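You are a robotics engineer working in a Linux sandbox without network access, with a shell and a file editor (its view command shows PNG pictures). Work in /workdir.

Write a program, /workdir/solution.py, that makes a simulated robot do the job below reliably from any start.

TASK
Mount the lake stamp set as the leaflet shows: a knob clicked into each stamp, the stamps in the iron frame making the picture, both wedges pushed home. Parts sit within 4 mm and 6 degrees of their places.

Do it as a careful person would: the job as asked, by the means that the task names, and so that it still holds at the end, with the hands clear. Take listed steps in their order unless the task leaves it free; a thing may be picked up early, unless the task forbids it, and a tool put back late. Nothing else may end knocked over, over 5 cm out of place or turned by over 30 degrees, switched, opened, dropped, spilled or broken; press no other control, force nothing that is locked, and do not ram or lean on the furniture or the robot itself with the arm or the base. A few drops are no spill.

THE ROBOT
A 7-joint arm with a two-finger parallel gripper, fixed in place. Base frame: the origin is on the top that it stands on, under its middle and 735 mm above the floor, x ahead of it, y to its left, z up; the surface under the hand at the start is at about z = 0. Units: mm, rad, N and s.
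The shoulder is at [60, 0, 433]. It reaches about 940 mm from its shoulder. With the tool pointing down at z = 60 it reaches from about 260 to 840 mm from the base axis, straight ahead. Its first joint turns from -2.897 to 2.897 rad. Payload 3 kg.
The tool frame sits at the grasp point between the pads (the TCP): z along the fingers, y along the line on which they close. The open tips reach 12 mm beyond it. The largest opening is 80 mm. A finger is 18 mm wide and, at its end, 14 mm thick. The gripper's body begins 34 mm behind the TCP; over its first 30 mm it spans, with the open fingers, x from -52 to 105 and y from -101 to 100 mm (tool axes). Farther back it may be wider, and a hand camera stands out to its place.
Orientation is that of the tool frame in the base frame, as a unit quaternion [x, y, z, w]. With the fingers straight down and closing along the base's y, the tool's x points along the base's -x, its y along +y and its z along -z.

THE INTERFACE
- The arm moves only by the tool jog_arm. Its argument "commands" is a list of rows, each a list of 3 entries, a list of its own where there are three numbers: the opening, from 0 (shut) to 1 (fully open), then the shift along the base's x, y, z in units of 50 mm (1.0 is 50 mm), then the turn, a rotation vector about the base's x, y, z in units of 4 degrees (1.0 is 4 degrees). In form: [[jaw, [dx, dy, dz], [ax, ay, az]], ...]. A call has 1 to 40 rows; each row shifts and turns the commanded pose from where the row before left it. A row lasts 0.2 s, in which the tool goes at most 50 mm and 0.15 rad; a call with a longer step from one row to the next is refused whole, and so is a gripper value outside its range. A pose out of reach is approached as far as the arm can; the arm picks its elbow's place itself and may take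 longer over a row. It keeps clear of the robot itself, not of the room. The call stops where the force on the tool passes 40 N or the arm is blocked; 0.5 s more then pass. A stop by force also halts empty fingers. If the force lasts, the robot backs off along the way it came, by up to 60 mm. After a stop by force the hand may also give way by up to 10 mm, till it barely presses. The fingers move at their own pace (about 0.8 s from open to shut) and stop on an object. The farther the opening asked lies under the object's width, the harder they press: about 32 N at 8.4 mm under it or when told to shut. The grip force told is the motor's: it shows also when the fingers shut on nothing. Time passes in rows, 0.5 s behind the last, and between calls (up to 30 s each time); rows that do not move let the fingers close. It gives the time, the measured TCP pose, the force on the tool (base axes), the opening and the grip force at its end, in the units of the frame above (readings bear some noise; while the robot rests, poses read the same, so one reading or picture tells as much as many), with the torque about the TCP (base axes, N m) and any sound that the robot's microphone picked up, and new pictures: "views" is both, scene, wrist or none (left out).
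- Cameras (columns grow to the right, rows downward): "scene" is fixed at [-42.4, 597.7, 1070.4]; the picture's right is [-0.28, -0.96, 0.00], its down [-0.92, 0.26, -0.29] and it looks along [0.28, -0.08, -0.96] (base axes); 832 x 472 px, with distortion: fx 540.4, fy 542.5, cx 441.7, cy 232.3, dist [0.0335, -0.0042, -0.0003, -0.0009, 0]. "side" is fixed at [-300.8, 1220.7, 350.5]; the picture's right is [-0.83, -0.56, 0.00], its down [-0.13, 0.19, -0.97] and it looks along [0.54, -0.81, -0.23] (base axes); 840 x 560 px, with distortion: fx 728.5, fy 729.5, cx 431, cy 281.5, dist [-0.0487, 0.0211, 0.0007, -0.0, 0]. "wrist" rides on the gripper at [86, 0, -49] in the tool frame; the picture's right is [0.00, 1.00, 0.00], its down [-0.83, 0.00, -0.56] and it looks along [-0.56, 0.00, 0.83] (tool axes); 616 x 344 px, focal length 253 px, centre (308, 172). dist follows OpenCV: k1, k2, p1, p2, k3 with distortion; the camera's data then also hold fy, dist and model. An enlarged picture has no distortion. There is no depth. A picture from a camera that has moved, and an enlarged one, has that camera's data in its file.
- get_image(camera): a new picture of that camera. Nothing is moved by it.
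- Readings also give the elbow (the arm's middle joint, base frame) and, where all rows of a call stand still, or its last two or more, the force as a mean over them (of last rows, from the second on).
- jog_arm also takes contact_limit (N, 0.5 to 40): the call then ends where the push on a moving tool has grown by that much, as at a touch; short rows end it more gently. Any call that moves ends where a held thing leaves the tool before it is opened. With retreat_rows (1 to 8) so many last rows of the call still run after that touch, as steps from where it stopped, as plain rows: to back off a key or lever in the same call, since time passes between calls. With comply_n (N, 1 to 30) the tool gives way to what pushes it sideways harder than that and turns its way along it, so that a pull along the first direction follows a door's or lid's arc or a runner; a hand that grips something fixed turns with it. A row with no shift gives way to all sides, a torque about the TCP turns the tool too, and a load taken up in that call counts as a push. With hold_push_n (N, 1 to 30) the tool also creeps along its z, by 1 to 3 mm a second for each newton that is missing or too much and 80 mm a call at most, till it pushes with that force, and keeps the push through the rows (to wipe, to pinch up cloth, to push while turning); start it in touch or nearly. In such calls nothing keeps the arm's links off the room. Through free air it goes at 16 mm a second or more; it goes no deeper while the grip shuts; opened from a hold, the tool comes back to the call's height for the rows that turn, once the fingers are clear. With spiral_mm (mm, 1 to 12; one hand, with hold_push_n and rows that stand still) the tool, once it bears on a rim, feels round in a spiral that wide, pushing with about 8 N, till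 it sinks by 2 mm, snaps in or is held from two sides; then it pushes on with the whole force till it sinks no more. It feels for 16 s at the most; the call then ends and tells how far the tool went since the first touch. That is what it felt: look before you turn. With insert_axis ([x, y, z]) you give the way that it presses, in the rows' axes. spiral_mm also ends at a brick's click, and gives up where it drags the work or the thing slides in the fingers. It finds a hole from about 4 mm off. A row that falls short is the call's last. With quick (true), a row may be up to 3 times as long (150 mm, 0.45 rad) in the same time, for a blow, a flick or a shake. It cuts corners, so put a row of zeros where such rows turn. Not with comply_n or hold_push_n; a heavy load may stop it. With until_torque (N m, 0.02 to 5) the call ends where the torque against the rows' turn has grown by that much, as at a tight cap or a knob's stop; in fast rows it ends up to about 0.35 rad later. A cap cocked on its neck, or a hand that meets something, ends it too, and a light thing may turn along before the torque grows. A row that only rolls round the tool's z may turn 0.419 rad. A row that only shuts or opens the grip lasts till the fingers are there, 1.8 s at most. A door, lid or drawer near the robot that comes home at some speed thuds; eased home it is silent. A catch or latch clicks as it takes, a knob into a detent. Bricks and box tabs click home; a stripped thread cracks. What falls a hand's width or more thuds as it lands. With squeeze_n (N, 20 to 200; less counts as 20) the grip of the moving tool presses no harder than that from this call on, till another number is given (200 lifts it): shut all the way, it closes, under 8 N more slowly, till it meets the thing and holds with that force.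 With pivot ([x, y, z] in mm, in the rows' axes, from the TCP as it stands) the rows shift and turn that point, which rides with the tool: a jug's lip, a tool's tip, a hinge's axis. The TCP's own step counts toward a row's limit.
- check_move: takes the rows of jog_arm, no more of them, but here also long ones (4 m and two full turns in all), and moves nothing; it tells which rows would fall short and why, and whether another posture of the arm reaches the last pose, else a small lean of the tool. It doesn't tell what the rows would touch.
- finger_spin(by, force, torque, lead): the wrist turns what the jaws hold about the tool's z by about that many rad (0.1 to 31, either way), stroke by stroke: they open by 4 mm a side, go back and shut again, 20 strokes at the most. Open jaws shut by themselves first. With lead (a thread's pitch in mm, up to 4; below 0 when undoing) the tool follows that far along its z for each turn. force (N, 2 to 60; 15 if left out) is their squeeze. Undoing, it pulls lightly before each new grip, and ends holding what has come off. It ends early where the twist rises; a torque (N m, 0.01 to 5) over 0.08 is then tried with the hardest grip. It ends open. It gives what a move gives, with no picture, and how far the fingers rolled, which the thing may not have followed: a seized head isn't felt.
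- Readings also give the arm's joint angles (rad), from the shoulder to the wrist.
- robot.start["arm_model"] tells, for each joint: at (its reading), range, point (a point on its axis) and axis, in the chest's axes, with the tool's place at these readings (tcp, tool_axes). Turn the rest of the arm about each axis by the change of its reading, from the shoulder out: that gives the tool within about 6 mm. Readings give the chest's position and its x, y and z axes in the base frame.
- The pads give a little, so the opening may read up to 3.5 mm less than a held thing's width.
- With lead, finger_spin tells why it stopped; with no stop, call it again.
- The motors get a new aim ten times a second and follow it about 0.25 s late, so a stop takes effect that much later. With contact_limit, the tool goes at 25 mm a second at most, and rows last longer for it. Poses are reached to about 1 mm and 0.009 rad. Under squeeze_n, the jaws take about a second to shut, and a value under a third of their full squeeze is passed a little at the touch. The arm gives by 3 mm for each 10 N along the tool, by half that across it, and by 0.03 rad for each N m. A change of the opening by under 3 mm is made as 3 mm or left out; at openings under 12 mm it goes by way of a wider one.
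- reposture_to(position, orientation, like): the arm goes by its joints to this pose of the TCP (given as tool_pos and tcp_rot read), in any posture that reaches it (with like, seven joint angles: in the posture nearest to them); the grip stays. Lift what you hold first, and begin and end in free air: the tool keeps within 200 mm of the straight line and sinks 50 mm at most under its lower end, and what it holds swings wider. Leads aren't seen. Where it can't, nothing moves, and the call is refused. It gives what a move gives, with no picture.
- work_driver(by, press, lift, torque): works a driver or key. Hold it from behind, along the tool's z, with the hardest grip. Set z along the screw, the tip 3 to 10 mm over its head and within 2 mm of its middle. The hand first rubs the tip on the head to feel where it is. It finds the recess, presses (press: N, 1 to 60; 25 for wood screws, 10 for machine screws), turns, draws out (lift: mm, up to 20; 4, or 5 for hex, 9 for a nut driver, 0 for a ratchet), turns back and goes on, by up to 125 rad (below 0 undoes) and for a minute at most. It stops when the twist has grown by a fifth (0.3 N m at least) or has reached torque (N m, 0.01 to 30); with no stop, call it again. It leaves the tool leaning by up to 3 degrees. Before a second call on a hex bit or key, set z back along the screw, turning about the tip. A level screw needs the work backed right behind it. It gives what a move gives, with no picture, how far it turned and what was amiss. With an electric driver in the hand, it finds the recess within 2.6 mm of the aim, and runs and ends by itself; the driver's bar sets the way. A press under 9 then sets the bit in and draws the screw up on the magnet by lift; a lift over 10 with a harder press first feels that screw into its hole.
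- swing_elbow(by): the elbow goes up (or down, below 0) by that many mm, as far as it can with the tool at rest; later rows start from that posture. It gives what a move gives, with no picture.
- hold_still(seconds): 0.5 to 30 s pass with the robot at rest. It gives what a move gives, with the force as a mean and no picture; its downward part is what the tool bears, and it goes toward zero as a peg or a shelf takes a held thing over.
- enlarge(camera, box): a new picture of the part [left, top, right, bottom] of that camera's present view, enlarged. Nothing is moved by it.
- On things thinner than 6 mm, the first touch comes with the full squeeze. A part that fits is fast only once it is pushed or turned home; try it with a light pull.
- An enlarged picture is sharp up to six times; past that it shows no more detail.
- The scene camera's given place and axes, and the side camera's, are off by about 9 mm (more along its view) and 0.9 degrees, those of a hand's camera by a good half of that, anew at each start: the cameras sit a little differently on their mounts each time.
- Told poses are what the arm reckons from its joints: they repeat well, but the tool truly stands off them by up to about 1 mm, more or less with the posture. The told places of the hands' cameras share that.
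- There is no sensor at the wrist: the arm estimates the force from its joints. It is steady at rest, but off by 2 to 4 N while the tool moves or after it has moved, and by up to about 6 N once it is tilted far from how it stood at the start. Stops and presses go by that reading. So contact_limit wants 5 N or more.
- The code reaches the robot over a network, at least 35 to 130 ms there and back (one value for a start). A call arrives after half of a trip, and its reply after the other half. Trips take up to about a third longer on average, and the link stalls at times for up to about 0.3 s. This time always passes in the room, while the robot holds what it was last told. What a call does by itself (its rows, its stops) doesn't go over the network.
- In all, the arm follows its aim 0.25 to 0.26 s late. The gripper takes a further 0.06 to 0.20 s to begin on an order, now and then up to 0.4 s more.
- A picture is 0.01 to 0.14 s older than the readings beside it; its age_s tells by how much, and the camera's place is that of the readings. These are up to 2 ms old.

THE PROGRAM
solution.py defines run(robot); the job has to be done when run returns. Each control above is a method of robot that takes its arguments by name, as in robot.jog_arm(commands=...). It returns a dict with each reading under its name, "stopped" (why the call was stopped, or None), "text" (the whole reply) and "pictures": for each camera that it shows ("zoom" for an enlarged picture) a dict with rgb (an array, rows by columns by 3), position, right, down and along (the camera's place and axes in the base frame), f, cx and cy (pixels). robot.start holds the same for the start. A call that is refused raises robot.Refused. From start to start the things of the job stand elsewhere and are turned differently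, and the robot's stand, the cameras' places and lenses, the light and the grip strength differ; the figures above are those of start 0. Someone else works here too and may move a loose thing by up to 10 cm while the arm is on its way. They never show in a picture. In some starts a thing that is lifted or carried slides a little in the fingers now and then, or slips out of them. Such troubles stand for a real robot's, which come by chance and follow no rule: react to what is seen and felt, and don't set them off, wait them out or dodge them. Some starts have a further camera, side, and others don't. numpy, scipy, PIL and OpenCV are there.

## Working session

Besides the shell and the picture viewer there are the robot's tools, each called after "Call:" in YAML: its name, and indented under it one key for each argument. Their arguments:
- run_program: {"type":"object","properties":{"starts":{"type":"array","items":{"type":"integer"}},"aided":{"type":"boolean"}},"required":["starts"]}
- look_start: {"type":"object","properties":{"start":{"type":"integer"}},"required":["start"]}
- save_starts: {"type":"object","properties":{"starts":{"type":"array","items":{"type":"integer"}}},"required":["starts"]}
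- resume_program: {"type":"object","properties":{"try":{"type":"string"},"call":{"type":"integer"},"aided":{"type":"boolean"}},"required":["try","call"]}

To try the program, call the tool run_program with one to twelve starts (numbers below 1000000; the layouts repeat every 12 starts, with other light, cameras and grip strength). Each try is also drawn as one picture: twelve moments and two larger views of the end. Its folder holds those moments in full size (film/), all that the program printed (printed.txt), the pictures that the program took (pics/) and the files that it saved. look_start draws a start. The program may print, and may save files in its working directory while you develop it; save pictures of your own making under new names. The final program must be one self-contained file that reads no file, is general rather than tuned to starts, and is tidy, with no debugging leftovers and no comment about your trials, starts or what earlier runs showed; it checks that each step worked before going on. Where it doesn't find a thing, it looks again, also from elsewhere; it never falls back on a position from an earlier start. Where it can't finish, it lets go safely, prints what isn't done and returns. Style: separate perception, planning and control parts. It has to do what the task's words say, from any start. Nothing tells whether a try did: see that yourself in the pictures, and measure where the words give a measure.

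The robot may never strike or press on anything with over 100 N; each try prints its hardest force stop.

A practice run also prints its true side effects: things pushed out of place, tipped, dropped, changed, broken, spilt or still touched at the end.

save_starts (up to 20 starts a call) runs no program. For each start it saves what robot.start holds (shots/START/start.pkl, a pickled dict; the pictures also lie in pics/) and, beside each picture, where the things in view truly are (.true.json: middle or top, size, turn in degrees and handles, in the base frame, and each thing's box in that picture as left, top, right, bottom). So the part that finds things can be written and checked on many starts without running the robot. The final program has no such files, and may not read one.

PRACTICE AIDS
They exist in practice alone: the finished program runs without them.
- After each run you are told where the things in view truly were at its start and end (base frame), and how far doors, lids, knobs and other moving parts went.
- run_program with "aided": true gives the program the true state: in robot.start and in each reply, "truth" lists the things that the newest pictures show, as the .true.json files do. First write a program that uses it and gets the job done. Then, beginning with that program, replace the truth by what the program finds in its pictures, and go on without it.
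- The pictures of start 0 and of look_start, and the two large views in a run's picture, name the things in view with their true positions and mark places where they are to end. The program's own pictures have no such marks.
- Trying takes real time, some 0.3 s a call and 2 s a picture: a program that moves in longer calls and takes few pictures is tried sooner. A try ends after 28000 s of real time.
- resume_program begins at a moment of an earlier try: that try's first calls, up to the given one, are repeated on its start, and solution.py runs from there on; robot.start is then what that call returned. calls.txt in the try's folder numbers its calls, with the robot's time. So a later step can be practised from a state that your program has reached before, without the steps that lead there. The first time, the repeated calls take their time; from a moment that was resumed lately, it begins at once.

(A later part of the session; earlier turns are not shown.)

```bash
cd /workdir; ls; ls src dev; wc -l src/*.py; cat src/00_head.py src/10_kit.py
```

```text
dev
pics
runs
shots
solution.py
src
start0
dev:
a.png
b.png
build.py
c.png
c1.py
cal.pkl
cal.py
cal0.pkl
common.py
e1.py
e2.py
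e3.py
e4.py
kfit.py
knobs.pkl
lib0.py
m0.png
m1.png
m2.png
meas.py
meas2.py
meas3.py
pic.npy
plan.py
scenes.pkl
show.py
sol.py
t.py
t2.py
tpl.py
tpl0.pkl
tpl2.py
x0.npy

src:
00_head.py
10_kit.py
12_picture.py
20_view.py
21_frame.py
22_stamps.py
24_outlines.py
30_scene.py
40_arm.py
42_routes.py
44_grasps.py
60_control.py
62_pilot.py
  135 src/00_head.py
  109 src/10_kit.py
   60 src/12_picture.py
  140 src/20_view.py
  148 src/21_frame.py
  112 src/22_stamps.py
  117 src/24_outlines.py
   41 src/30_scene.py
   97 src/40_arm.py
   65 src/42_routes.py
  130 src/44_grasps.py
   80 src/60_control.py
   45 src/62_pilot.py
 1279 total
"""Mount the lake stamp set in the order of its leaflet.

Row by row from the back, three stamps go into the iron frame and a knob is clicked into each;
then the short wedge and the long wedge are pushed home. A lying knob is first stood in a rack,
so that it can be taken from above. Lengths are in mm and angles in degrees, but for the arm's
joints. Poses are 4 x 4 matrices in the base frame unless their name or comment tells otherwise.
"""
import base64
import functools
import itertools
from dataclasses import dataclass

import cv2
import numpy as np
from scipy.optimize import least_squares
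from scipy.spatial.transform import Rotation


class Setback(Exception):
    """A step has not worked; the job looks again and tries anew."""


# ======================================================================================
# Geometry
# ======================================================================================

def shift(x=0.0, y=0.0, z=0.0):
    pose = np.eye(4)
    pose[:3, 3] = x, y, z
    return pose


def turn(x=0.0, y=0.0, z=0.0):
    """The pose that turns by this rotation vector."""
    pose = np.eye(4)
    pose[:3, :3] = Rotation.from_rotvec([x, y, z], degrees=True).as_matrix()
    return pose


def nudge(step):
    """The pose for a shift (first three numbers) and a rotation vector (last three)."""
    return shift(*step[:3]) @ turn(*step[3:])


def moved(pose, offset):
    """The pose shifted along the base's axes."""
    return shift(*offset) @ pose


def inverse(pose):
    return np.linalg.inv(pose)


def place(pose, points):
    """Points moved by a pose; a stack of poses gives a stack of point sets."""
    points = np.asarray(points, float)
    if points.ndim == 1:
        return pose[..., :3, :3] @ points + pose[..., :3, 3]
    return points @ np.swapaxes(pose[..., :3, :3], -1, -2) + pose[..., None, :3, 3]


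def origin(pose):
    return pose[..., :3, 3]


def length(vectors):
    return np.linalg.norm(vectors, axis=-1)


def unit(vectors):
    return vectors / np.maximum(length(vectors), 1e-9)[..., None]


def turn_between(start, end):
    """The rotation vector, in base axes, that takes one pose to another."""
    change = end[..., :3, :3] @ np.swapaxes(start[..., :3, :3], -1, -2)
    return Rotation.from_matrix(change).as_rotvec(degrees=True)


def heading(vector):
    return np.degrees(np.arctan2(vector[..., 1], vector[..., 0]))


def wrapped(angle):
    return (angle + 180) % 360 - 180


def tilt_of(pose):
    """How far the pose's z axis is from pointing up."""
    return np.degrees(np.arccos(np.clip(pose[..., 2, 2], -1, 1)))


def box(low, high):
    """A box, as the matrix that maps the cube from -1 to 1 on it."""
    low, high = np.array(low, float), np.array(high, float)
    return shift(*(low + high) / 2) @ np.diag([*np.abs(high - low) / 2, 1])


def slab(x, y, width, depth, top, bottom=0.0):
    return box((x - width / 2, y - depth / 2, bottom), (x + width / 2, y + depth / 2, top))


def corners(boxes):
    return place(boxes, list(itertools.product((-1, 1), repeat=3)))


def gaps(first, second):
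    """The least distance that parts two boxes, pair by pair; 0 or less where they meet."""
    ours, theirs = np.swapaxes(first[:, :3, :3], 1, 2), np.swapaxes(second[:, :3, :3], 1, 2)
    edges = np.concatenate([ours, theirs], 1)
    crossed = np.cross(ours[:, :, None], theirs[:, None]).reshape(-1, 9, 3)
    axes = unit(np.concatenate([edges, crossed], 1))
    apart = np.abs(axes @ (origin(first) - origin(second))[..., None])[..., 0]
    return (apart - np.abs(axes @ np.swapaxes(edges, 1, 2)).sum(2)).max(1)


def clearance(bodies, obstacles, ample=20.0):
    """How near each body (a row of boxes) comes to the obstacles, up to an ample distance."""
    ours, theirs = np.abs(bodies[..., :3, :3]).sum(-1), np.abs(obstacles[:, :3, :3]).sum(-1)
    apart = np.abs(origin(bodies)[:, :, None] - origin(obstacles)) - ours[:, :, None] - theirs
    body, part, obstacle = np.nonzero(apart.max(-1) < ample)
    nearest = np.full(len(bodies), ample)
    np.minimum.at(nearest, body, gaps(bodies[body, part], obstacles[obstacle]))
    return nearest


def lathe(profile, sides=20):
    """Points on a body of revolution about z, from (height, radius) pairs."""
    angles = np.linspace(0, 2 * np.pi, sides, endpoint=False)
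    return np.array([(r * np.cos(a), r * np.sin(a), z) for z, r in profile for a in angles])


DOWN = turn(y=180)
NO_BOXES = np.zeros((0, 4, 4))


# ======================================================================================
# The kit
# Its axes: origin on the table under the iron frame's middle, x to the picture's right,
# y towards the leaflet.
# ======================================================================================

MAT_SIZE, MAT_TOP = (680, 330), 6.0
FRAME_OUTER, FRAME_INNER, FRAME_MOUTH = (188.5, 142.3), (168.5, 122.5), (172.2, 125.8)
FRAME_TOP, FRAME_FLOOR, BRASS_WIDTH = 26.0, 11.0, 60.4
RACK_TOP = 18.0
RACKS = [slab(230, 60, 178, 24, RACK_TOP), slab(-215, 125, 228, 24, RACK_TOP)]
RACK_HOLES = [(155 + 50 * i, 60, RACK_TOP) for i in range(4)] + \
             [(-115 - 50 * i, 125, RACK_TOP) for i in range(5)]
WEDGE_STANDS = [slab(215, 128, 126, 22, 20), slab(0, -122, 181, 22, 20)]
FRAME_WALLS = [slab(side * 89.25, 0, 10, 142.5, FRAME_TOP) for side in (-1, 1)] + \
              [slab(0, side * 66.25, 188.5, 10, FRAME_TOP) for side in (-1, 1)]
LEAFLET = shift(-15, 183, 0) @ turn(x=-27.7) @ box((-215, 0, -10), (215, 150, 310))
ROOM_WALL = slab(0, 440, 2400, 110, 1200)
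FIXTURES = np.array([*FRAME_WALLS, *RACKS, *WEDGE_STANDS, LEAFLET, ROOM_WALL])
GROUND = np.array([slab(0, 0, 4000, 4000, 0, -200), slab(0, 0, *MAT_SIZE, MAT_TOP),
                   slab(0, 0, *FRAME_INNER, FRAME_FLOOR)])

# A stamp's axes: origin at its hole, in the top face; x and y as in the picture.
STAMP_HEIGHT = 20.0
STAMP_ROWS = [(35, {"treetop": 63, "cloud": 41, "bird": 53}),
              (45, {"trunk": 49, "hillside": 71, "peak": 37}),
              (31, {"ripple": 43, "shore": 67, "bay": 47})]

# A knob's axes: origin at the tip of its peg, z towards its head.
KNOB_LENGTH, KNOB_PEG, KNOB_HEAD, KNOB_WIDTH = 41.0, 10.0, 33.0, 17.0
KNOB_PROFILE = [(0, 2.5), (1.3, 3.75), (9.9, 3.75), (10, 6), (13, 6), (19, 5), (27, 8.5), (38.5, 8.5),
                (40.3, 7), (41, 4.5)]
KNOB_SLOPE, KNOB_LYING_HEIGHT = 9.0, 7.4  # of its axis and its middle, as it lies on a level top

# A wedge's axes: origin under the middle of its blade, x along it, z up its handle.
WEDGE_THICKNESS, WEDGE_BLADE, WEDGE_HEIGHT, WEDGE_HANDLE = 8.0, 24.0, 66.0, 28.0


@dataclass(eq=False)
class Design:
    """What a part is like, and its pose in the kit's axes once it is mounted."""
    name: str
    kind: str
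    size: tuple
    boxes: np.ndarray
    hulls: list  # the points of each of its convex parts
    home: np.ndarray = None


def stamp_designs():
    designs, back = {}, FRAME_INNER[1] / 2 - 0.5
    for depth, row in STAMP_ROWS:
        left = -FRAME_INNER[0] / 2 + 0.5
        for name, width in row.items():
            home = shift(left + width / 2, back - depth / 2, FRAME_FLOOR + STAMP_HEIGHT)
            boxes = np.array([slab(0, 0, width, depth, 0, -STAMP_HEIGHT)])
            designs[name] = Design(name, "stamp", (width, depth), boxes, corners(boxes), home)
            left += width + 1
        back -= depth + 1
    return designs


def wedge_design(name, span, home):
    boxes = np.array([slab(0, 0, span, WEDGE_THICKNESS, WEDGE_BLADE),
                      slab(0, 0, WEDGE_HANDLE, WEDGE_THICKNESS, WEDGE_HEIGHT, WEDGE_BLADE)])
    return Design(name, "wedge", (span, WEDGE_THICKNESS), boxes, corners(boxes), home)


STAMPS = stamp_designs()
KNOB = Design("knob", "knob", (KNOB_WIDTH, KNOB_WIDTH),
              np.array([slab(0, 0, 7.5, 7.5, 10), slab(0, 0, 12, 12, 23, 10), slab(0, 0, 17, 17, 41, 23)]),
              [lathe(KNOB_PROFILE[:3]), lathe(KNOB_PROFILE[3:6]), lathe(KNOB_PROFILE[5:])])
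WEDGES = {"short": wedge_design("short", 112, shift(80, 4.2, FRAME_FLOOR) @ turn(z=90)),
          "long": wedge_design("long", 167, shift(0, -57, FRAME_FLOOR))}
WEDGE_RESTS = {"short": shift(215, 128, MAT_TOP), "long": shift(0, -122, MAT_TOP)}


@dataclass(eq=False)
class Thing:
    """A part where it was last seen."""
    design: Design
    pose: np.ndarray
    match: float = 0.0

    @property
    def boxes(self):
        return self.pose @ self.design.boxes

    @property
    def hulls(self):
        return [place(self.pose, hull) for hull in self.design.hulls]

    @property
    def middle(self):
        points = corners(self.design.boxes).reshape(-1, 3)
        return place(self.pose, (points.min(0) + points.max(0)) / 2)


def ground_height(kit, point):
    """The height of the table, the mat or the frame's floor under a point."""
    local = place(inverse(GROUND) @ inverse(kit), point)
    return max(place(kit @ top, (0, 0, 1))[2] for top in GROUND[(np.abs(local[:, :2]) < 1).all(1)])


def lying_knob(x, y, ground, yaw):
    """The pose of a knob whose middle lies over a point; the yaw runs from its peg to its head."""
    middle = shift(x, y, ground + KNOB_LYING_HEIGHT) @ turn(z=yaw)
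    return middle @ turn(y=90 - KNOB_SLOPE) @ shift(z=-KNOB_LENGTH / 2)
```

```bash
cd /workdir; cat src/20_view.py src/21_frame.py
```

```text
# ======================================================================================
# Perception: pictures
# ======================================================================================

class View:
    """A picture with its camera's pose (x right, y down, z along), as told unless one is given.

    Its screens are boxes round the things that may hide what lies behind them.
    """

    def __init__(self, picture, pose=None, screens=NO_BOXES):
        self.rgb, self.screens = np.asarray(picture["rgb"], np.float32), screens
        if pose is None:
            axes = np.column_stack([picture[name] for name in ("right", "down", "along")])
            pose = shift(*picture["position"])
            pose[:3, :3] = Rotation.from_matrix(axes).as_matrix()
        self.pose = pose
        self.focus = np.array([picture["f"], picture.get("fy", picture["f"])])
        self.centre = np.array([picture["cx"], picture["cy"]]) - 0.5
        self.radial = picture.get("dist", (0, 0))[:2]
        self.size = np.array(self.rgb.shape[1::-1])

    def project(self, points, pose=None):
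        pose = self.pose if pose is None else pose
        local = (points - origin(pose)) @ pose[:3, :3]
        flat = local[..., :2] / np.maximum(local[..., 2:], 1.0)
        if any(self.radial):
            square = np.minimum((flat ** 2).sum(-1, keepdims=True), 2.0)
            flat = flat * (1 + square * (self.radial[0] + square * self.radial[1]))
        return self.centre + self.focus * flat

    def scale(self, points):
        """Pixels to the mm at these points."""
        return self.focus[0] / np.maximum((points - origin(self.pose)) @ self.pose[:3, 2], 1.0)

    def shows(self, pixels, border=1):
        return ((pixels >= border) & (pixels <= self.size - 1 - border)).all(-1)

    def sees(self, points, screens=NO_BOXES):
        """Which points are in the picture, with no screen before them."""
        screens = np.concatenate([self.screens, screens])
        return self.shows(self.project(points)) & ~hidden(origin(self.pose), points, screens)

    def window(self, points):
        """The part of the picture that holds these points, as left, top, right, bottom."""
        pixels = np.clip(self.project(points), 0, self.size)
        return [int(edge) for edge in (*pixels.min(0), *pixels.max(0))]

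    def rays(self, pixels):
        return ((pixels - self.centre) / self.focus) @ self.pose[:3, :2].T + self.pose[:3, 2]

    def on_plane(self, pixels, point, normal=(0, 0, 1)):
        """Where the rays of these pixels meet a plane."""
        rays = self.rays(pixels)
        reach = (point - origin(self.pose)) @ normal / (rays @ normal + 1e-9)
        return origin(self.pose) + rays * np.clip(reach, 0, 3000)[..., None]

    def plan(self, middle, half, step):
        """The picture as from straight above, round a point and at its height.

        Gives the colours, which of them the picture holds, and the points that they belong to.
        """
        ticks = np.arange(-half, half + step / 2, step)
        points = middle + np.stack([*np.meshgrid(ticks, ticks), np.zeros((len(ticks),) * 2)], -1)
        pixels = self.project(points)
        sharp = blurred(self.rgb, 0.4 * step * min(self.scale(middle), self.focus[0] / 150))
        return sample(sharp, pixels), self.sees(points), points


def hidden(eye, points, screens):
    """Which points have one of these boxes between them and the eye."""
    covered = np.zeros(points.shape[:-1], bool)
    for into in inverse(screens):
        start = place(into, eye)
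        rays = place(into, points) - start + 1e-9
        first, second = (-1 - start) / rays, (1 - start) / rays
        enter, leave = np.minimum(first, second).max(-1), np.maximum(first, second).min(-1)
        covered |= (enter < leave) & (enter < 1) & (leave > 0)
    return covered


def blurred(image, sigma):
    return cv2.GaussianBlur(image, (0, 0), sigma) if sigma > 0.3 else image


def sample(image, pixels):
    """The image's values at a grid of pixel positions."""
    return cv2.remap(image, pixels.astype(np.float32), None, cv2.INTER_LINEAR,
                     borderMode=cv2.BORDER_REPLICATE)


def tones(rgb):
    """Log brightness, log red to green and log green to blue; light shifts the first alone."""
    red, green, blue = np.moveaxis(np.log(rgb + 6), -1, 0)
    return np.stack([np.log(rgb.mean(-1) + 6), red - green, green - blue], -1)


def ramp(values, low, high):
    return np.clip((values - low) / (high - low), 0, 1).astype(np.float32)


def redness(rgb):
    tone = tones(rgb)
    return ramp(tone[..., 1] - 0.5 * np.abs(tone[..., 2]), 0.08, 0.24)


def yellowness(rgb):
    tone = tones(rgb)
    return ramp(tone[..., 2] - 1.3 * np.abs(tone[..., 1] - 0.1), 0.35, 0.75)


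def greyness(rgb):
    tone = tones(rgb)
    return ramp(tone[..., 1] + tone[..., 2], 0.3, 0.12) * ramp(rgb.mean(-1), 190, 140)



def peaks(image, apart, count):
    """Rows and columns of the highest local maxima above zero."""
    rows, columns = np.nonzero((image >= cv2.dilate(image, np.ones((apart, apart)))) & (image > 0))
    best = np.argsort(-image[rows, columns])[:count]
    return rows[best], columns[best]


def best_step(misses, spread, start=np.zeros(6), loss="linear"):
    """The six numbers of a small move that makes the misses least; spread is its likely size."""
    def residuals(step):
        return np.concatenate([misses(step), step / spread])

    def slopes(step):
        here = residuals(step)
        return np.column_stack([(residuals(step + 0.1 * axis) - here) / 0.1 for axis in np.eye(6)])

    return least_squares(residuals, start, slopes, loss=loss, max_nfev=10, xtol=1e-3).x


def nudged(pose, axes, step):
    """The pose after a small move that is given in these axes."""
    return axes @ nudge(step) @ inverse(axes) @ pose

# ======================================================================================
# Perception: the iron frame and the hand camera's mount
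# ======================================================================================

PAD_TIP, PAD_SEAM = 9.3, 49.3


def spot_kit(view, middle=(300, 200), half=800, step=4.0):
    """The kit's rough pose, from the grey frame between the yellow wedges, and a score for it."""
    rgb, seen, points = view.plan(np.array([*middle, FRAME_TOP]), half, step)
    grey, yellow = greyness(rgb) * seen, yellowness(rgb) * seen
    ticks = np.arange(-320, 321, step)
    grid = np.stack(np.meshgrid(ticks, ticks), -1)

    def patch(local, x, y, width, depth):
        inside = (np.abs(local - (x, y)) <= (width / 2, depth / 2)).all(-1)
        return inside.astype(np.float32)

    def contrast(local, x, y, width, depth, rim):
        core = patch(local, x, y, width, depth)
        ring = patch(local, x, y, width + 2 * rim, depth + 2 * rim) - core
        return core / core.sum() - ring / ring.sum()

    best = (-1.0, None)
    for angle in range(0, 360, 3):
        local = grid @ turn(z=angle)[:2, :2]
        wedges = sum(contrast(local, *origin(WEDGE_RESTS[name])[:2], design.size[0], 30, 25)
                     for name, design in WEDGES.items())
        score = cv2.filter2D(grey, -1, contrast(local, 0, 0, *FRAME_OUTER, 20), borderType=0)
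        score += 0.7 * cv2.filter2D(yellow, -1, wedges, borderType=0)
        peak = np.unravel_index(score.argmax(), score.shape)
        if score[peak] > best[0]:
            best = (float(score[peak]), shift(*points[peak][:2]) @ turn(z=angle))
    return best[1], best[0]


def rim_points(width, depth, y=0.0, spacing=9.0):
    """Points along a rectangle on the frame's top, and their outward normals."""
    points, normals = [], []
    for normal in ((1, 0, 0), (-1, 0, 0), (0, 1, 0), (0, -1, 0)):
        normal = np.array(normal, float)
        along = np.cross((0, 0, 1), normal)
        out, half = np.abs([normal, along]) @ (width / 2, depth / 2, 0)
        for offset in np.linspace(2.5 - half, half - 2.5, max(3, int(2 * half / spacing))):
            points.append(normal * out + along * offset + (0, y, FRAME_TOP))
            normals.append(normal)
    return np.array(points), np.array(normals)


def frame_edges(view, kit):
    """Points on the frame's edges that stand out in this view, and the way to their warm side."""
    outer, outward = rim_points(*FRAME_OUTER)
    camera = place(inverse(kit), origin(view.pose))
    wall = (FRAME_OUTER[1] - FRAME_MOUTH[1]) / 2
    brass, off_brass = rim_points(BRASS_WIDTH, wall, (wall - FRAME_OUTER[1]) / 2, 5.0)
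    away = ((camera - outer) * outward).sum(1) < 0
    points, normals = np.vstack([outer[away], brass]), np.vstack([outward[away], -off_brass])
    keep = (points[:, 1] > -71) | (np.abs(points[:, 0]) > 34)
    return points[keep], normals[keep]


def pad_edges():
    """Points on the edges of the open fingers' dark pads, and the way to their light side."""
    tip = [((9, y, PAD_TIP), (0, 0, 1)) for y in np.linspace(43, 47, 6)]
    seam = [((9, PAD_SEAM, z), (0, 1, 0)) for z in np.linspace(-3, 7, 6)]
    edges = np.array(tip + seam, float)
    return np.swapaxes(np.concatenate([edges, edges * (1, -1, 1)]), 0, 1)


def edge_offsets(image, pixels, normals, reach):
    """How far along each normal the image rises fastest, and how fast."""
    steps = np.arange(-reach, reach + 0.1, 0.125)
    along = np.column_stack([-normals[:, 1], normals[:, 0]])
    line = pixels[:, None] + steps[:, None] * normals[:, None]
    profile = np.mean([sample(image, line + k * along[:, None]) for k in range(-3, 4)], axis=0)
    slope = cv2.GaussianBlur(np.gradient(profile, axis=1), (21, 1), 4.0) * 8
    peak = slope.argmax(1)
    inside = (peak > 0) & (peak < len(steps) - 1)
    return steps[peak], slope.max(1) * inside


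def best_slide(image, pixels, normals, reach):
    """The shift in the picture that lays these edge points best on rising edges."""
    rise_y, rise_x = np.gradient(blurred(image, 2.0))
    ticks = np.arange(-reach, reach + 1, 1.5)
    slides = np.stack(np.meshgrid(ticks, ticks), -1).reshape(-1, 2)
    spots = pixels + slides[:, None]
    rise = sample(rise_x, spots) * normals[:, 0] + sample(rise_y, spots) * normals[:, 1]
    return slides[np.clip(rise, -4, 4).sum(1).argmax()]


class Edges:
    """Where a view shows the edges through some points; these lie in the plane with axis facing."""

    def __init__(self, view, image, pose, points, normals, facing, reach, slide=0.0):
        spots, pixels = place(pose, points), view.project(place(pose, points))
        along = unit(view.project(place(pose, points + np.cross(facing, normals))) - pixels)
        across = np.column_stack([-along[:, 1], along[:, 0]])
        across *= np.sign(((view.project(place(pose, points + normals)) - pixels) * across).sum(1))[:, None]
        scale = view.scale(spots)
        if slide:
            pixels = pixels + best_slide(image, pixels, across, slide * scale.mean())
        offsets, rise = edge_offsets(image, pixels, across, max(2.0, reach * scale.mean()))
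        shown = view.shows(pixels, 6)
        keep = shown & (rise > 1.0)
        self.view, self.points, self.sought = view, points[keep], shown.sum()
        self.pixels = (pixels + offsets[:, None] * across)[keep]
        self.across = (across / scale[:, None])[keep]

    def misses(self, pose, camera=None):
        """How far, in mm, the points lie off their edges with the body in this pose."""
        pixels = self.view.project(place(pose, self.points), camera)
        return ((pixels - self.pixels) * self.across).sum(1)


def fit_frame(shots, kit, depth):
    """The kit's pose and the camera's pose on the tool, from pictures of the frame and the pads.

    The shots are pairs of a picture and the tool's pose; depth is a first guess at how far the
    camera is off along its view. Also gives the share of edge points found in their place.
    """
    def unpack(x):
        return kit @ shift(*x[:3]) @ turn(z=x[3]), CAMERA @ nudge(x[4:])

    def misses(x):
        now_kit, camera = unpack(x)
        return np.concatenate([0.3 * x / spread] + [3 * edges.misses(np.eye(4), camera) for edges in pads]
                              + [edges.misses(now_kit, tool @ camera) for edges, tool in rims])

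    steady = dict(shots[0][0], rgb=np.median([picture["rgb"] for picture, _ in shots], axis=0))
    x, spread = np.eye(10)[6] * depth, np.array([30, 30, 0.5, 10, 3, 3, 8, 0.4, 0.4, 0.4])
    for stage, reach in enumerate((5.0, 4.0, 2.5, 2.5, 1.5, 1.0, 1.0)):
        slide = (45, 16, 0)[min(stage, 2)]
        now_kit, camera = unpack(x)
        rims, pads = [], []
        for picture, tool in shots:
            view = View(picture, tool @ camera)
            image = view.rgb[..., 0] - view.rgb[..., 2] * (stage < 4)
            edges = Edges(view, image, now_kit, *frame_edges(view, now_kit), (0, 0, 1), reach, slide)
            rims.append((edges, tool))
        if stage >= 3:
            view = View(steady, camera)
            pads.append(Edges(view, view.rgb.mean(-1), np.eye(4), *pad_edges(), (1, 0, 0), reach))
        fit = least_squares(misses, x, loss="soft_l1" if stage < 5 else "cauchy", f_scale=reach / 2)
        x = fit.x
    found = (np.abs(fit.fun[len(x):]) < 0.8).sum()
    return *unpack(x), found / max(40, sum(edges.sought for edges in [*pads, *dict(rims)]))
```

```bash
cd /workdir; cat src/22_stamps.py src/24_outlines.py src/30_scene.py; head -c 600 src/12_picture.py; tail -n 8 src/12_picture.py
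```

```text
# ======================================================================================
# Perception: stamps
# ======================================================================================

PLAN_STEP, PATCH, YAW_STEP = 2.0, 21, 5  # mm to the pixel, a patch's half width in pixels
STAMP_MATCH = 0.58
TONE_WEIGHTS = np.array([1.0, 2.0, 1.5], np.float32)


@functools.cache
def face(design):
    """A stamp's part of the picture, less its rim, and the points on the stamp that it covers."""
    picture = cv2.imdecode(np.frombuffer(base64.b64decode(PICTURE), np.uint8), cv2.IMREAD_COLOR)
    top = 0
    for depth, row in STAMP_ROWS:
        if design.name in row:
            width = row[design.name]
            left = sum(list(row.values())[:list(row).index(design.name)])
            x, y = np.meshgrid(np.arange(width) - (width - 1) / 2, (depth - 1) / 2 - np.arange(depth))
            rgb = picture[top:top + depth, left:left + width, ::-1].astype(np.float32)
            return rgb[1:-1, 1:-1], np.stack([x, y, 0 * x], -1)[1:-1, 1:-1]
        top += depth


@functools.cache
def turned_faces():
    """Each face at each yaw as a patch of a plan: which they are, their masks and their tones."""
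    ticks = np.arange(-PATCH, PATCH + 1) * PLAN_STEP
    grid = np.stack(np.meshgrid(ticks, ticks), -1)
    kinds = list(itertools.product(STAMPS.values(), range(0, 360, YAW_STEP)))
    masks, patches = [], []
    for design, yaw in kinds:
        rgb, points = face(design)
        local = grid @ turn(z=yaw)[:2, :2]
        masks.append((np.abs(local) <= points[0, -1, :2] - 0.5).all(-1).ravel())
        patch = sample(blurred(rgb, 1.4), (local - points[0, 0, :2]) * (1, -1))
        patches.append(tones(patch).reshape(-1, 3) * TONE_WEIGHTS)
    masks = np.array(masks, np.float32)
    return kinds, masks / masks.sum(1, keepdims=True), np.array(patches)


def face_scores(patches):
    """How much each patch of tones looks like each face at each yaw."""
    _, masks, faces = turned_faces()
    face_means = np.einsum("fp,fpc->fc", masks, faces)
    faces = faces - face_means[:, None]
    means = np.einsum("fp,npc->nfc", masks, patches, optimize=True)
    spreads = (patches ** 2).sum(-1) @ masks.T - (means ** 2).sum(-1)
    overlap = patches.reshape(len(patches), -1) @ (masks[..., None] * faces).reshape(len(faces), -1).T
    likeness = overlap / np.sqrt((spreads + 0.003) * np.einsum("fp,fpc->f", masks, faces ** 2))
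    return likeness - 0.4 * length((means - face_means)[..., 1:])


def guess_stamps(view, middle, half, count=40):
    """Likely stamps round a point at the height of their faces: faces tried on each dark spot."""
    rgb, seen, points = view.plan(middle, half + PATCH * PLAN_STEP, PLAN_STEP)
    tone = tones(blurred(rgb, 0.5)) * TONE_WEIGHTS
    darkness = (blurred(tone[..., 0], 3.0) - blurred(tone[..., 0], 1.2) - 0.02) * seen
    rows, columns = peaks(darkness[PATCH + 1:-PATCH - 1, PATCH + 1:-PATCH - 1], 7, count)
    spots = [(row + down, column + right) for row, column in zip(rows, columns)
             for down in range(3) for right in range(3)]
    if not spots:
        return []
    size, kinds = 2 * PATCH + 1, turned_faces()[0]
    scores = face_scores(np.array([tone[r:r + size, c:c + size].reshape(-1, 3) for r, c in spots]))
    guesses = []
    for first in range(0, len(kinds), 360 // YAW_STEP):
        own = scores[:, first:first + 360 // YAW_STEP]
        spot, yaw = np.unravel_index(own.argmax(), own.shape)
        pose = shift(*points[PATCH:, PATCH:][spots[spot]]) @ turn(z=yaw * YAW_STEP)
        guesses.append(Thing(kinds[first][0], pose, float(own.max())))
    return [guess for guess in guesses if guess.match > 0.3]


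def line_art(rgb, weight, blur):
    """The drawing on a face, with shade and glare taken out."""
    def mean(values, sigma):
        return blurred(values * weight, sigma) / (blurred(weight, sigma) + 1e-6)

    light = np.log(rgb.mean(-1) + 6)
    detail = mean(light, blur) - mean(light, 2 + 2 * blur)
    return weight * detail / np.sqrt(mean(detail ** 2, 6) + 0.001)


def fit_stamp(views, guess, spread, axes=None, screens=NO_BOXES):
    """The stamp laid on its picture in these views; the spread counts in the axes given."""
    rgb, points = face(guess.design)
    axes = guess.pose if axes is None else axes
    sharp = [blurred(view.rgb, 0.35 * view.scale(origin(guess.pose))) for view in views]
    masks = [view.sees(place(guess.pose, points), screens).astype(np.float32) for view in views]

    def arts(step, masks, blur):
        spots = place(nudged(guess.pose, axes, step), points)
        return np.ravel([line_art(sample(image, view.project(spots)), mask, blur)
                         for view, image, mask in zip(views, sharp, masks)])

    step = np.zeros(6)
    for blur in (3.0, 1.5, 0.7):
        wanted = np.ravel([line_art(rgb, mask, blur) for mask in masks])
        step = best_step(lambda x: 0.15 * (arts(x, masks, blur) - wanted), spread, step)
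    masks = [mask * (length(points) > 5.5) for mask in masks]
    found, wanted = arts(step, masks, 0.9), np.ravel([line_art(rgb, mask, 0.9) for mask in masks])
    match = found @ wanted / (length(found) * length(wanted) + 1e-6) * min(1, 2 * np.mean(masks))
    return Thing(guess.design, nudged(guess.pose, axes, step), float(match))


def find_stamps(view, middle, half):
    """The stamps that a view shows round a point at the height of their faces."""
    found = [fit_stamp([view], guess, (10, 10, 3, 8, 8, 15)) for guess in guess_stamps(view, middle, half)]
    return [stamp for stamp in found if stamp.match > STAMP_MATCH]


# ======================================================================================
# Perception: knobs and wedges, by their outlines
# ======================================================================================

def outline_distance(view, hulls, pixels):
    """How far each pixel lies outside the outline of these convex parts, in pixels."""
    nearest = np.inf
    for hull in hulls:
        ring = view.project(hull)
        ring = ring[cv2.convexHull(ring.astype(np.float32), returnPoints=False)[:, 0]]
        normals = unit((np.roll(ring, -1, 0) - ring)[:, ::-1] * (1, -1))
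        nearest = np.minimum(nearest, (pixels @ normals.T - (ring * normals).sum(1)).max(1))
    return nearest


class Outline:
    """The pixels of a view round a thing, and how far each has the thing's colour."""

    def __init__(self, view, thing, others, reach):
        self.view, self.design = view, thing.design
        self.scale = view.scale(thing.middle)
        ring = view.project(np.concatenate(thing.hulls))
        spacing = max(1.0, 0.2 * reach * self.scale)
        ticks = [np.arange(low - reach * self.scale, high + reach * self.scale, spacing)
                 for low, high in zip(ring.min(0), ring.max(0))]
        pixels = np.stack(np.meshgrid(*ticks), -1)
        colour = COLOURS[thing.design.kind](sample(blurred(view.rgb, 0.4 * spacing), pixels)).ravel()
        pixels = pixels.reshape(-1, 2)
        distance = outline_distance(view, thing.hulls, pixels)
        near = np.abs(distance) < reach * self.scale
        axis = thing.pose[:3, 2]
        sideways = np.cross(axis, origin(view.pose) - thing.middle)
        normal = np.cross(axis, sideways) if thing.design is KNOB else thing.pose[:3, 1]
        keep = near & view.sees(view.on_plane(pixels, thing.middle, normal))
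        for other in others:
            if length(other.middle - thing.middle) < 80:
                keep &= outline_distance(view, other.hulls, pixels) > np.minimum(distance, self.scale)
        self.pixels, self.colour, self.share = pixels[keep], colour[keep], keep.sum() / max(1, near.sum())

    def cover(self, pose, softness=0.4):
        """How far each pixel would have the colour with the thing in this pose."""
        hulls = [place(pose, hull) for hull in self.design.hulls]
        distance = outline_distance(self.view, hulls, self.pixels) / self.scale + COLOUR_INSET
        return 0.5 - 0.5 * np.tanh(distance / (softness + 0.6 / self.scale))


COLOURS = {"knob": redness, "wedge": yellowness}
KNOB_MATCH = 0.55
COLOUR_INSET = 0.0  # a thing's colour fades out this far within its outline


def fit_outline(views, guess, spread, axes=None, others=()):
    """The thing laid on its outline in these views; the spread counts in the axes given."""
    axes = shift(*guess.middle) if axes is None else axes
    step, thing = np.zeros(6), guess
    for reach in (7.0, 3.0):
        outlines = [Outline(view, thing, others, reach) for view in views]

        def misses(x):
            pose = nudged(guess.pose, axes, x)
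            return np.concatenate([outline.cover(pose, reach / 7) - outline.colour for outline in outlines])

        step = best_step(misses, spread, step)
        thing = Thing(guess.design, nudged(guess.pose, axes, step))
    cover = np.concatenate([outline.cover(thing.pose) for outline in outlines])
    colour = np.concatenate([outline.colour for outline in outlines])
    overlap = np.minimum(cover, colour).sum() / max(1, np.maximum(cover, colour).sum())
    thing.match = float(overlap * min(1, 2 * np.mean([outline.share for outline in outlines])))
    return thing


@functools.cache
def knob_shapes():
    """A lying knob's outline in a plan of 1.5 mm to the pixel, and its rim, for each yaw."""
    ticks = np.arange(-19, 20) * 1.5
    grid = np.stack(np.meshgrid(ticks, ticks), -1)
    shapes = {}
    for yaw in range(0, 360, 10):
        along, across = np.moveaxis(grid @ turn(z=yaw)[:2, :2], -1, 0)
        radius = np.interp(along + KNOB_LENGTH / 2, *np.transpose(KNOB_PROFILE), left=-1, right=-1)
        body = ramp(radius - np.abs(across), -0.5, 1.0)
        rim = cv2.dilate(body, np.ones((5, 5))) - body
        shapes[yaw] = body, (body - 0.5 * rim) / body.sum()
    return shapes


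def guess_knobs(view, kit, middle, half, known):
    """Likely lying knobs round a point at their height, but for those known: red of their shape."""
    rgb, seen, points = view.plan(middle, half, 1.5)
    red = redness(rgb) * seen
    for knob in known:
        red[outline_distance(view, knob.hulls, view.project(points).reshape(-1, 2)).reshape(red.shape) < 1] = 0
    guesses = []
    while len(guesses) < 12:
        scores = {yaw: cv2.filter2D(red, -1, kernel) for yaw, (_, kernel) in knob_shapes().items()}
        yaw = max(scores, key=lambda yaw: scores[yaw].max())
        if scores[yaw].max() < 0.35:
            break
        peak = np.unravel_index(scores[yaw].argmax(), red.shape)
        spot = np.zeros_like(red)
        spot[peak] = 1
        red *= np.clip(1 - 1.5 * cv2.filter2D(spot, -1, knob_shapes()[yaw][0][::-1, ::-1].copy()), 0, 1)
        ground = ground_height(kit, points[peak])
        x, y, _ = view.on_plane(view.project(points[peak]), (0, 0, ground + KNOB_LYING_HEIGHT))
        guesses.append(Thing(KNOB, lying_knob(x, y, ground, yaw), float(scores[yaw].max())))
    return guesses


def find_knobs(view, kit, middle, half, known=()):
    """The lying knobs that a view shows round a point at their height, but for those known."""
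    knobs = guess_knobs(view, kit, middle, half, known)
    for index, guess in enumerate(knobs):
        others = [*known, *knobs[:index], *knobs[index + 1:]]
        knobs[index] = fit_outline([view], guess, (6, 6, 0.3, 2, 2, 20), others=others)
    return [knob for knob in knobs if knob.match > KNOB_MATCH]


# ======================================================================================
# Perception: what is known of the table
# ======================================================================================

class Scene:
    """The kit's pose, the loose parts where they were last seen, and the parts set in place."""

    def __init__(self):
        self.kit, self.loose, self.placed = None, [], []

    def fixtures(self):
        return ROBOT_STAND if self.kit is None else np.concatenate([ROBOT_STAND, self.kit @ FIXTURES])

    def obstacles(self, *without):
        things = [thing for thing in self.loose + self.placed if thing not in without]
        return np.concatenate([self.fixtures()] + [thing.boxes for thing in things])

    def all_of(self, design):
        return [thing for thing in self.loose + self.placed if thing.design is design]

    def forget(self, thing):
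        for things in (self.loose, self.placed):
            if thing in things:
                things.remove(thing)

    def note(self, thing):
        """Keeps a loose part, in place of what was known of it."""
        for old in [old for old in self.loose if old.design is thing.design]:
            if thing.design is not KNOB or length(old.middle - thing.middle) < 11:
                self.loose.remove(old)
        self.loose.append(thing)

    def parts_in(self, view, middle, half):
        """The loose stamps and knobs that a view shows round a point on the table."""
        standing = [thing for thing in self.placed if thing.design is KNOB]
        level = self.kit[2, 3] + MAT_TOP
        stamps = find_stamps(view, np.array([*middle[:2], level + STAMP_HEIGHT - 2]), half)
        knobs = find_knobs(view, self.kit, np.array([*middle[:2], level + KNOB_LYING_HEIGHT]), half, standing)
        return [stamp for stamp in stamps if stamp.design not in {t.design for t in self.placed}] + knobs


# The lake picture that the stamps make, as a JPEG with one pixel to the mm.
PICTURE = """
/9j/4AAQSkZJRgABAQAAAQABAAD/2wBDAAwICQsJCAwLCgsODQwOEh4UEhEREiUbHBYeLCcuLisnKyoxN0Y7MTRCNCorPVM+
QkhKTk9OLztWXFVMW0ZNTkv/2wBDAQ0ODhIQEiQUFCRLMisyS0tLS0tLS0tLS0tLS0tLS0tLS0tLS0tLS0tLS0tLS0tLS0tL
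S0tLS0tLS0tLS0tLS0v/wAARCABvAJ0DASIAAhEBAxEB/8QAGwAAAwEBAQEBAAAAAAAAAAAAAwQFAgYBAAf/xABBEAACAQMC
AgYHBAgFBQEAAAABAgMABBESIQUxEyJBUWFxBjKBkaGxwRQjUtEzQmJywtLh8BUkQ5KiNGOCg+KT/8QAGQEAAwEBAQAAAAAA
AAAAAAAAAAECAwQF/8QAHxEAAgICAwEBAQAAAAAAAAAAAAECERIhAzFBURNh/9oADAMBAAIRAxEAPwBa66YXLAOSrDUD+E0l
bkN0aA6SSQd+2qd4hV5Uk9sm+g/EB/5L+dL8I/Qy/gm0cietLpH7zfyVk3BTYlXHjIR/AKpIJFx0doEP72f4qIyFhmREB8U/8AqtUyWcre8Hjv7oTiB1z6
4VmIb/jtXQ2kZjiSMWpjRAFA1SbD/ZXsgtwOs4U/sw5+ZoRMAI0yAnxtx+dOkFj2jSOWkd5aT+WsPbmRtrg8uwvSvSRfhjP/
AKB+dYe4hXmkXLthP0agA0vC43UhgHHiH/Klf8LtEb/p9+9XcfSvReQE40xDyhP89EV0cZVh7IsfxUMAbcMtCS3RtqPMlpD9
Kmy+jds1z0qyusfMx9G5z7cVZUrjPWPkn/1RhL1cIjZ7yB+dS0hqTRGl4fD1B0soCeqFiYfw0OSzLH15/V05EfZ/tq07znkY
x5xZ+tAkimcbtB/+P9aeKDJkyLh0A0iRrhlU50kNgn3UzZ8KtenAKzvqJPW1DHuFaa3P6yRE+EI/OmLKKBZkMltq8kQUUkK2
MpwiHSQI2we+Vh9KxLwWFyNUeQP+835U2VssbWTD2JWOitiCVtW9qJ+dFILZEvvReC6nEvWj5BgCTn/jVe3hSCBYo4ECIAAM
SZx7Fr1oUHqWy798SfzUMxSgYWBB5Io+tFA2/Tc2t/8ASYfudKPpSrRyHsuPfJ+VGEdwN9JXyC186yHGp3B/dWgD/9k=
"""
```

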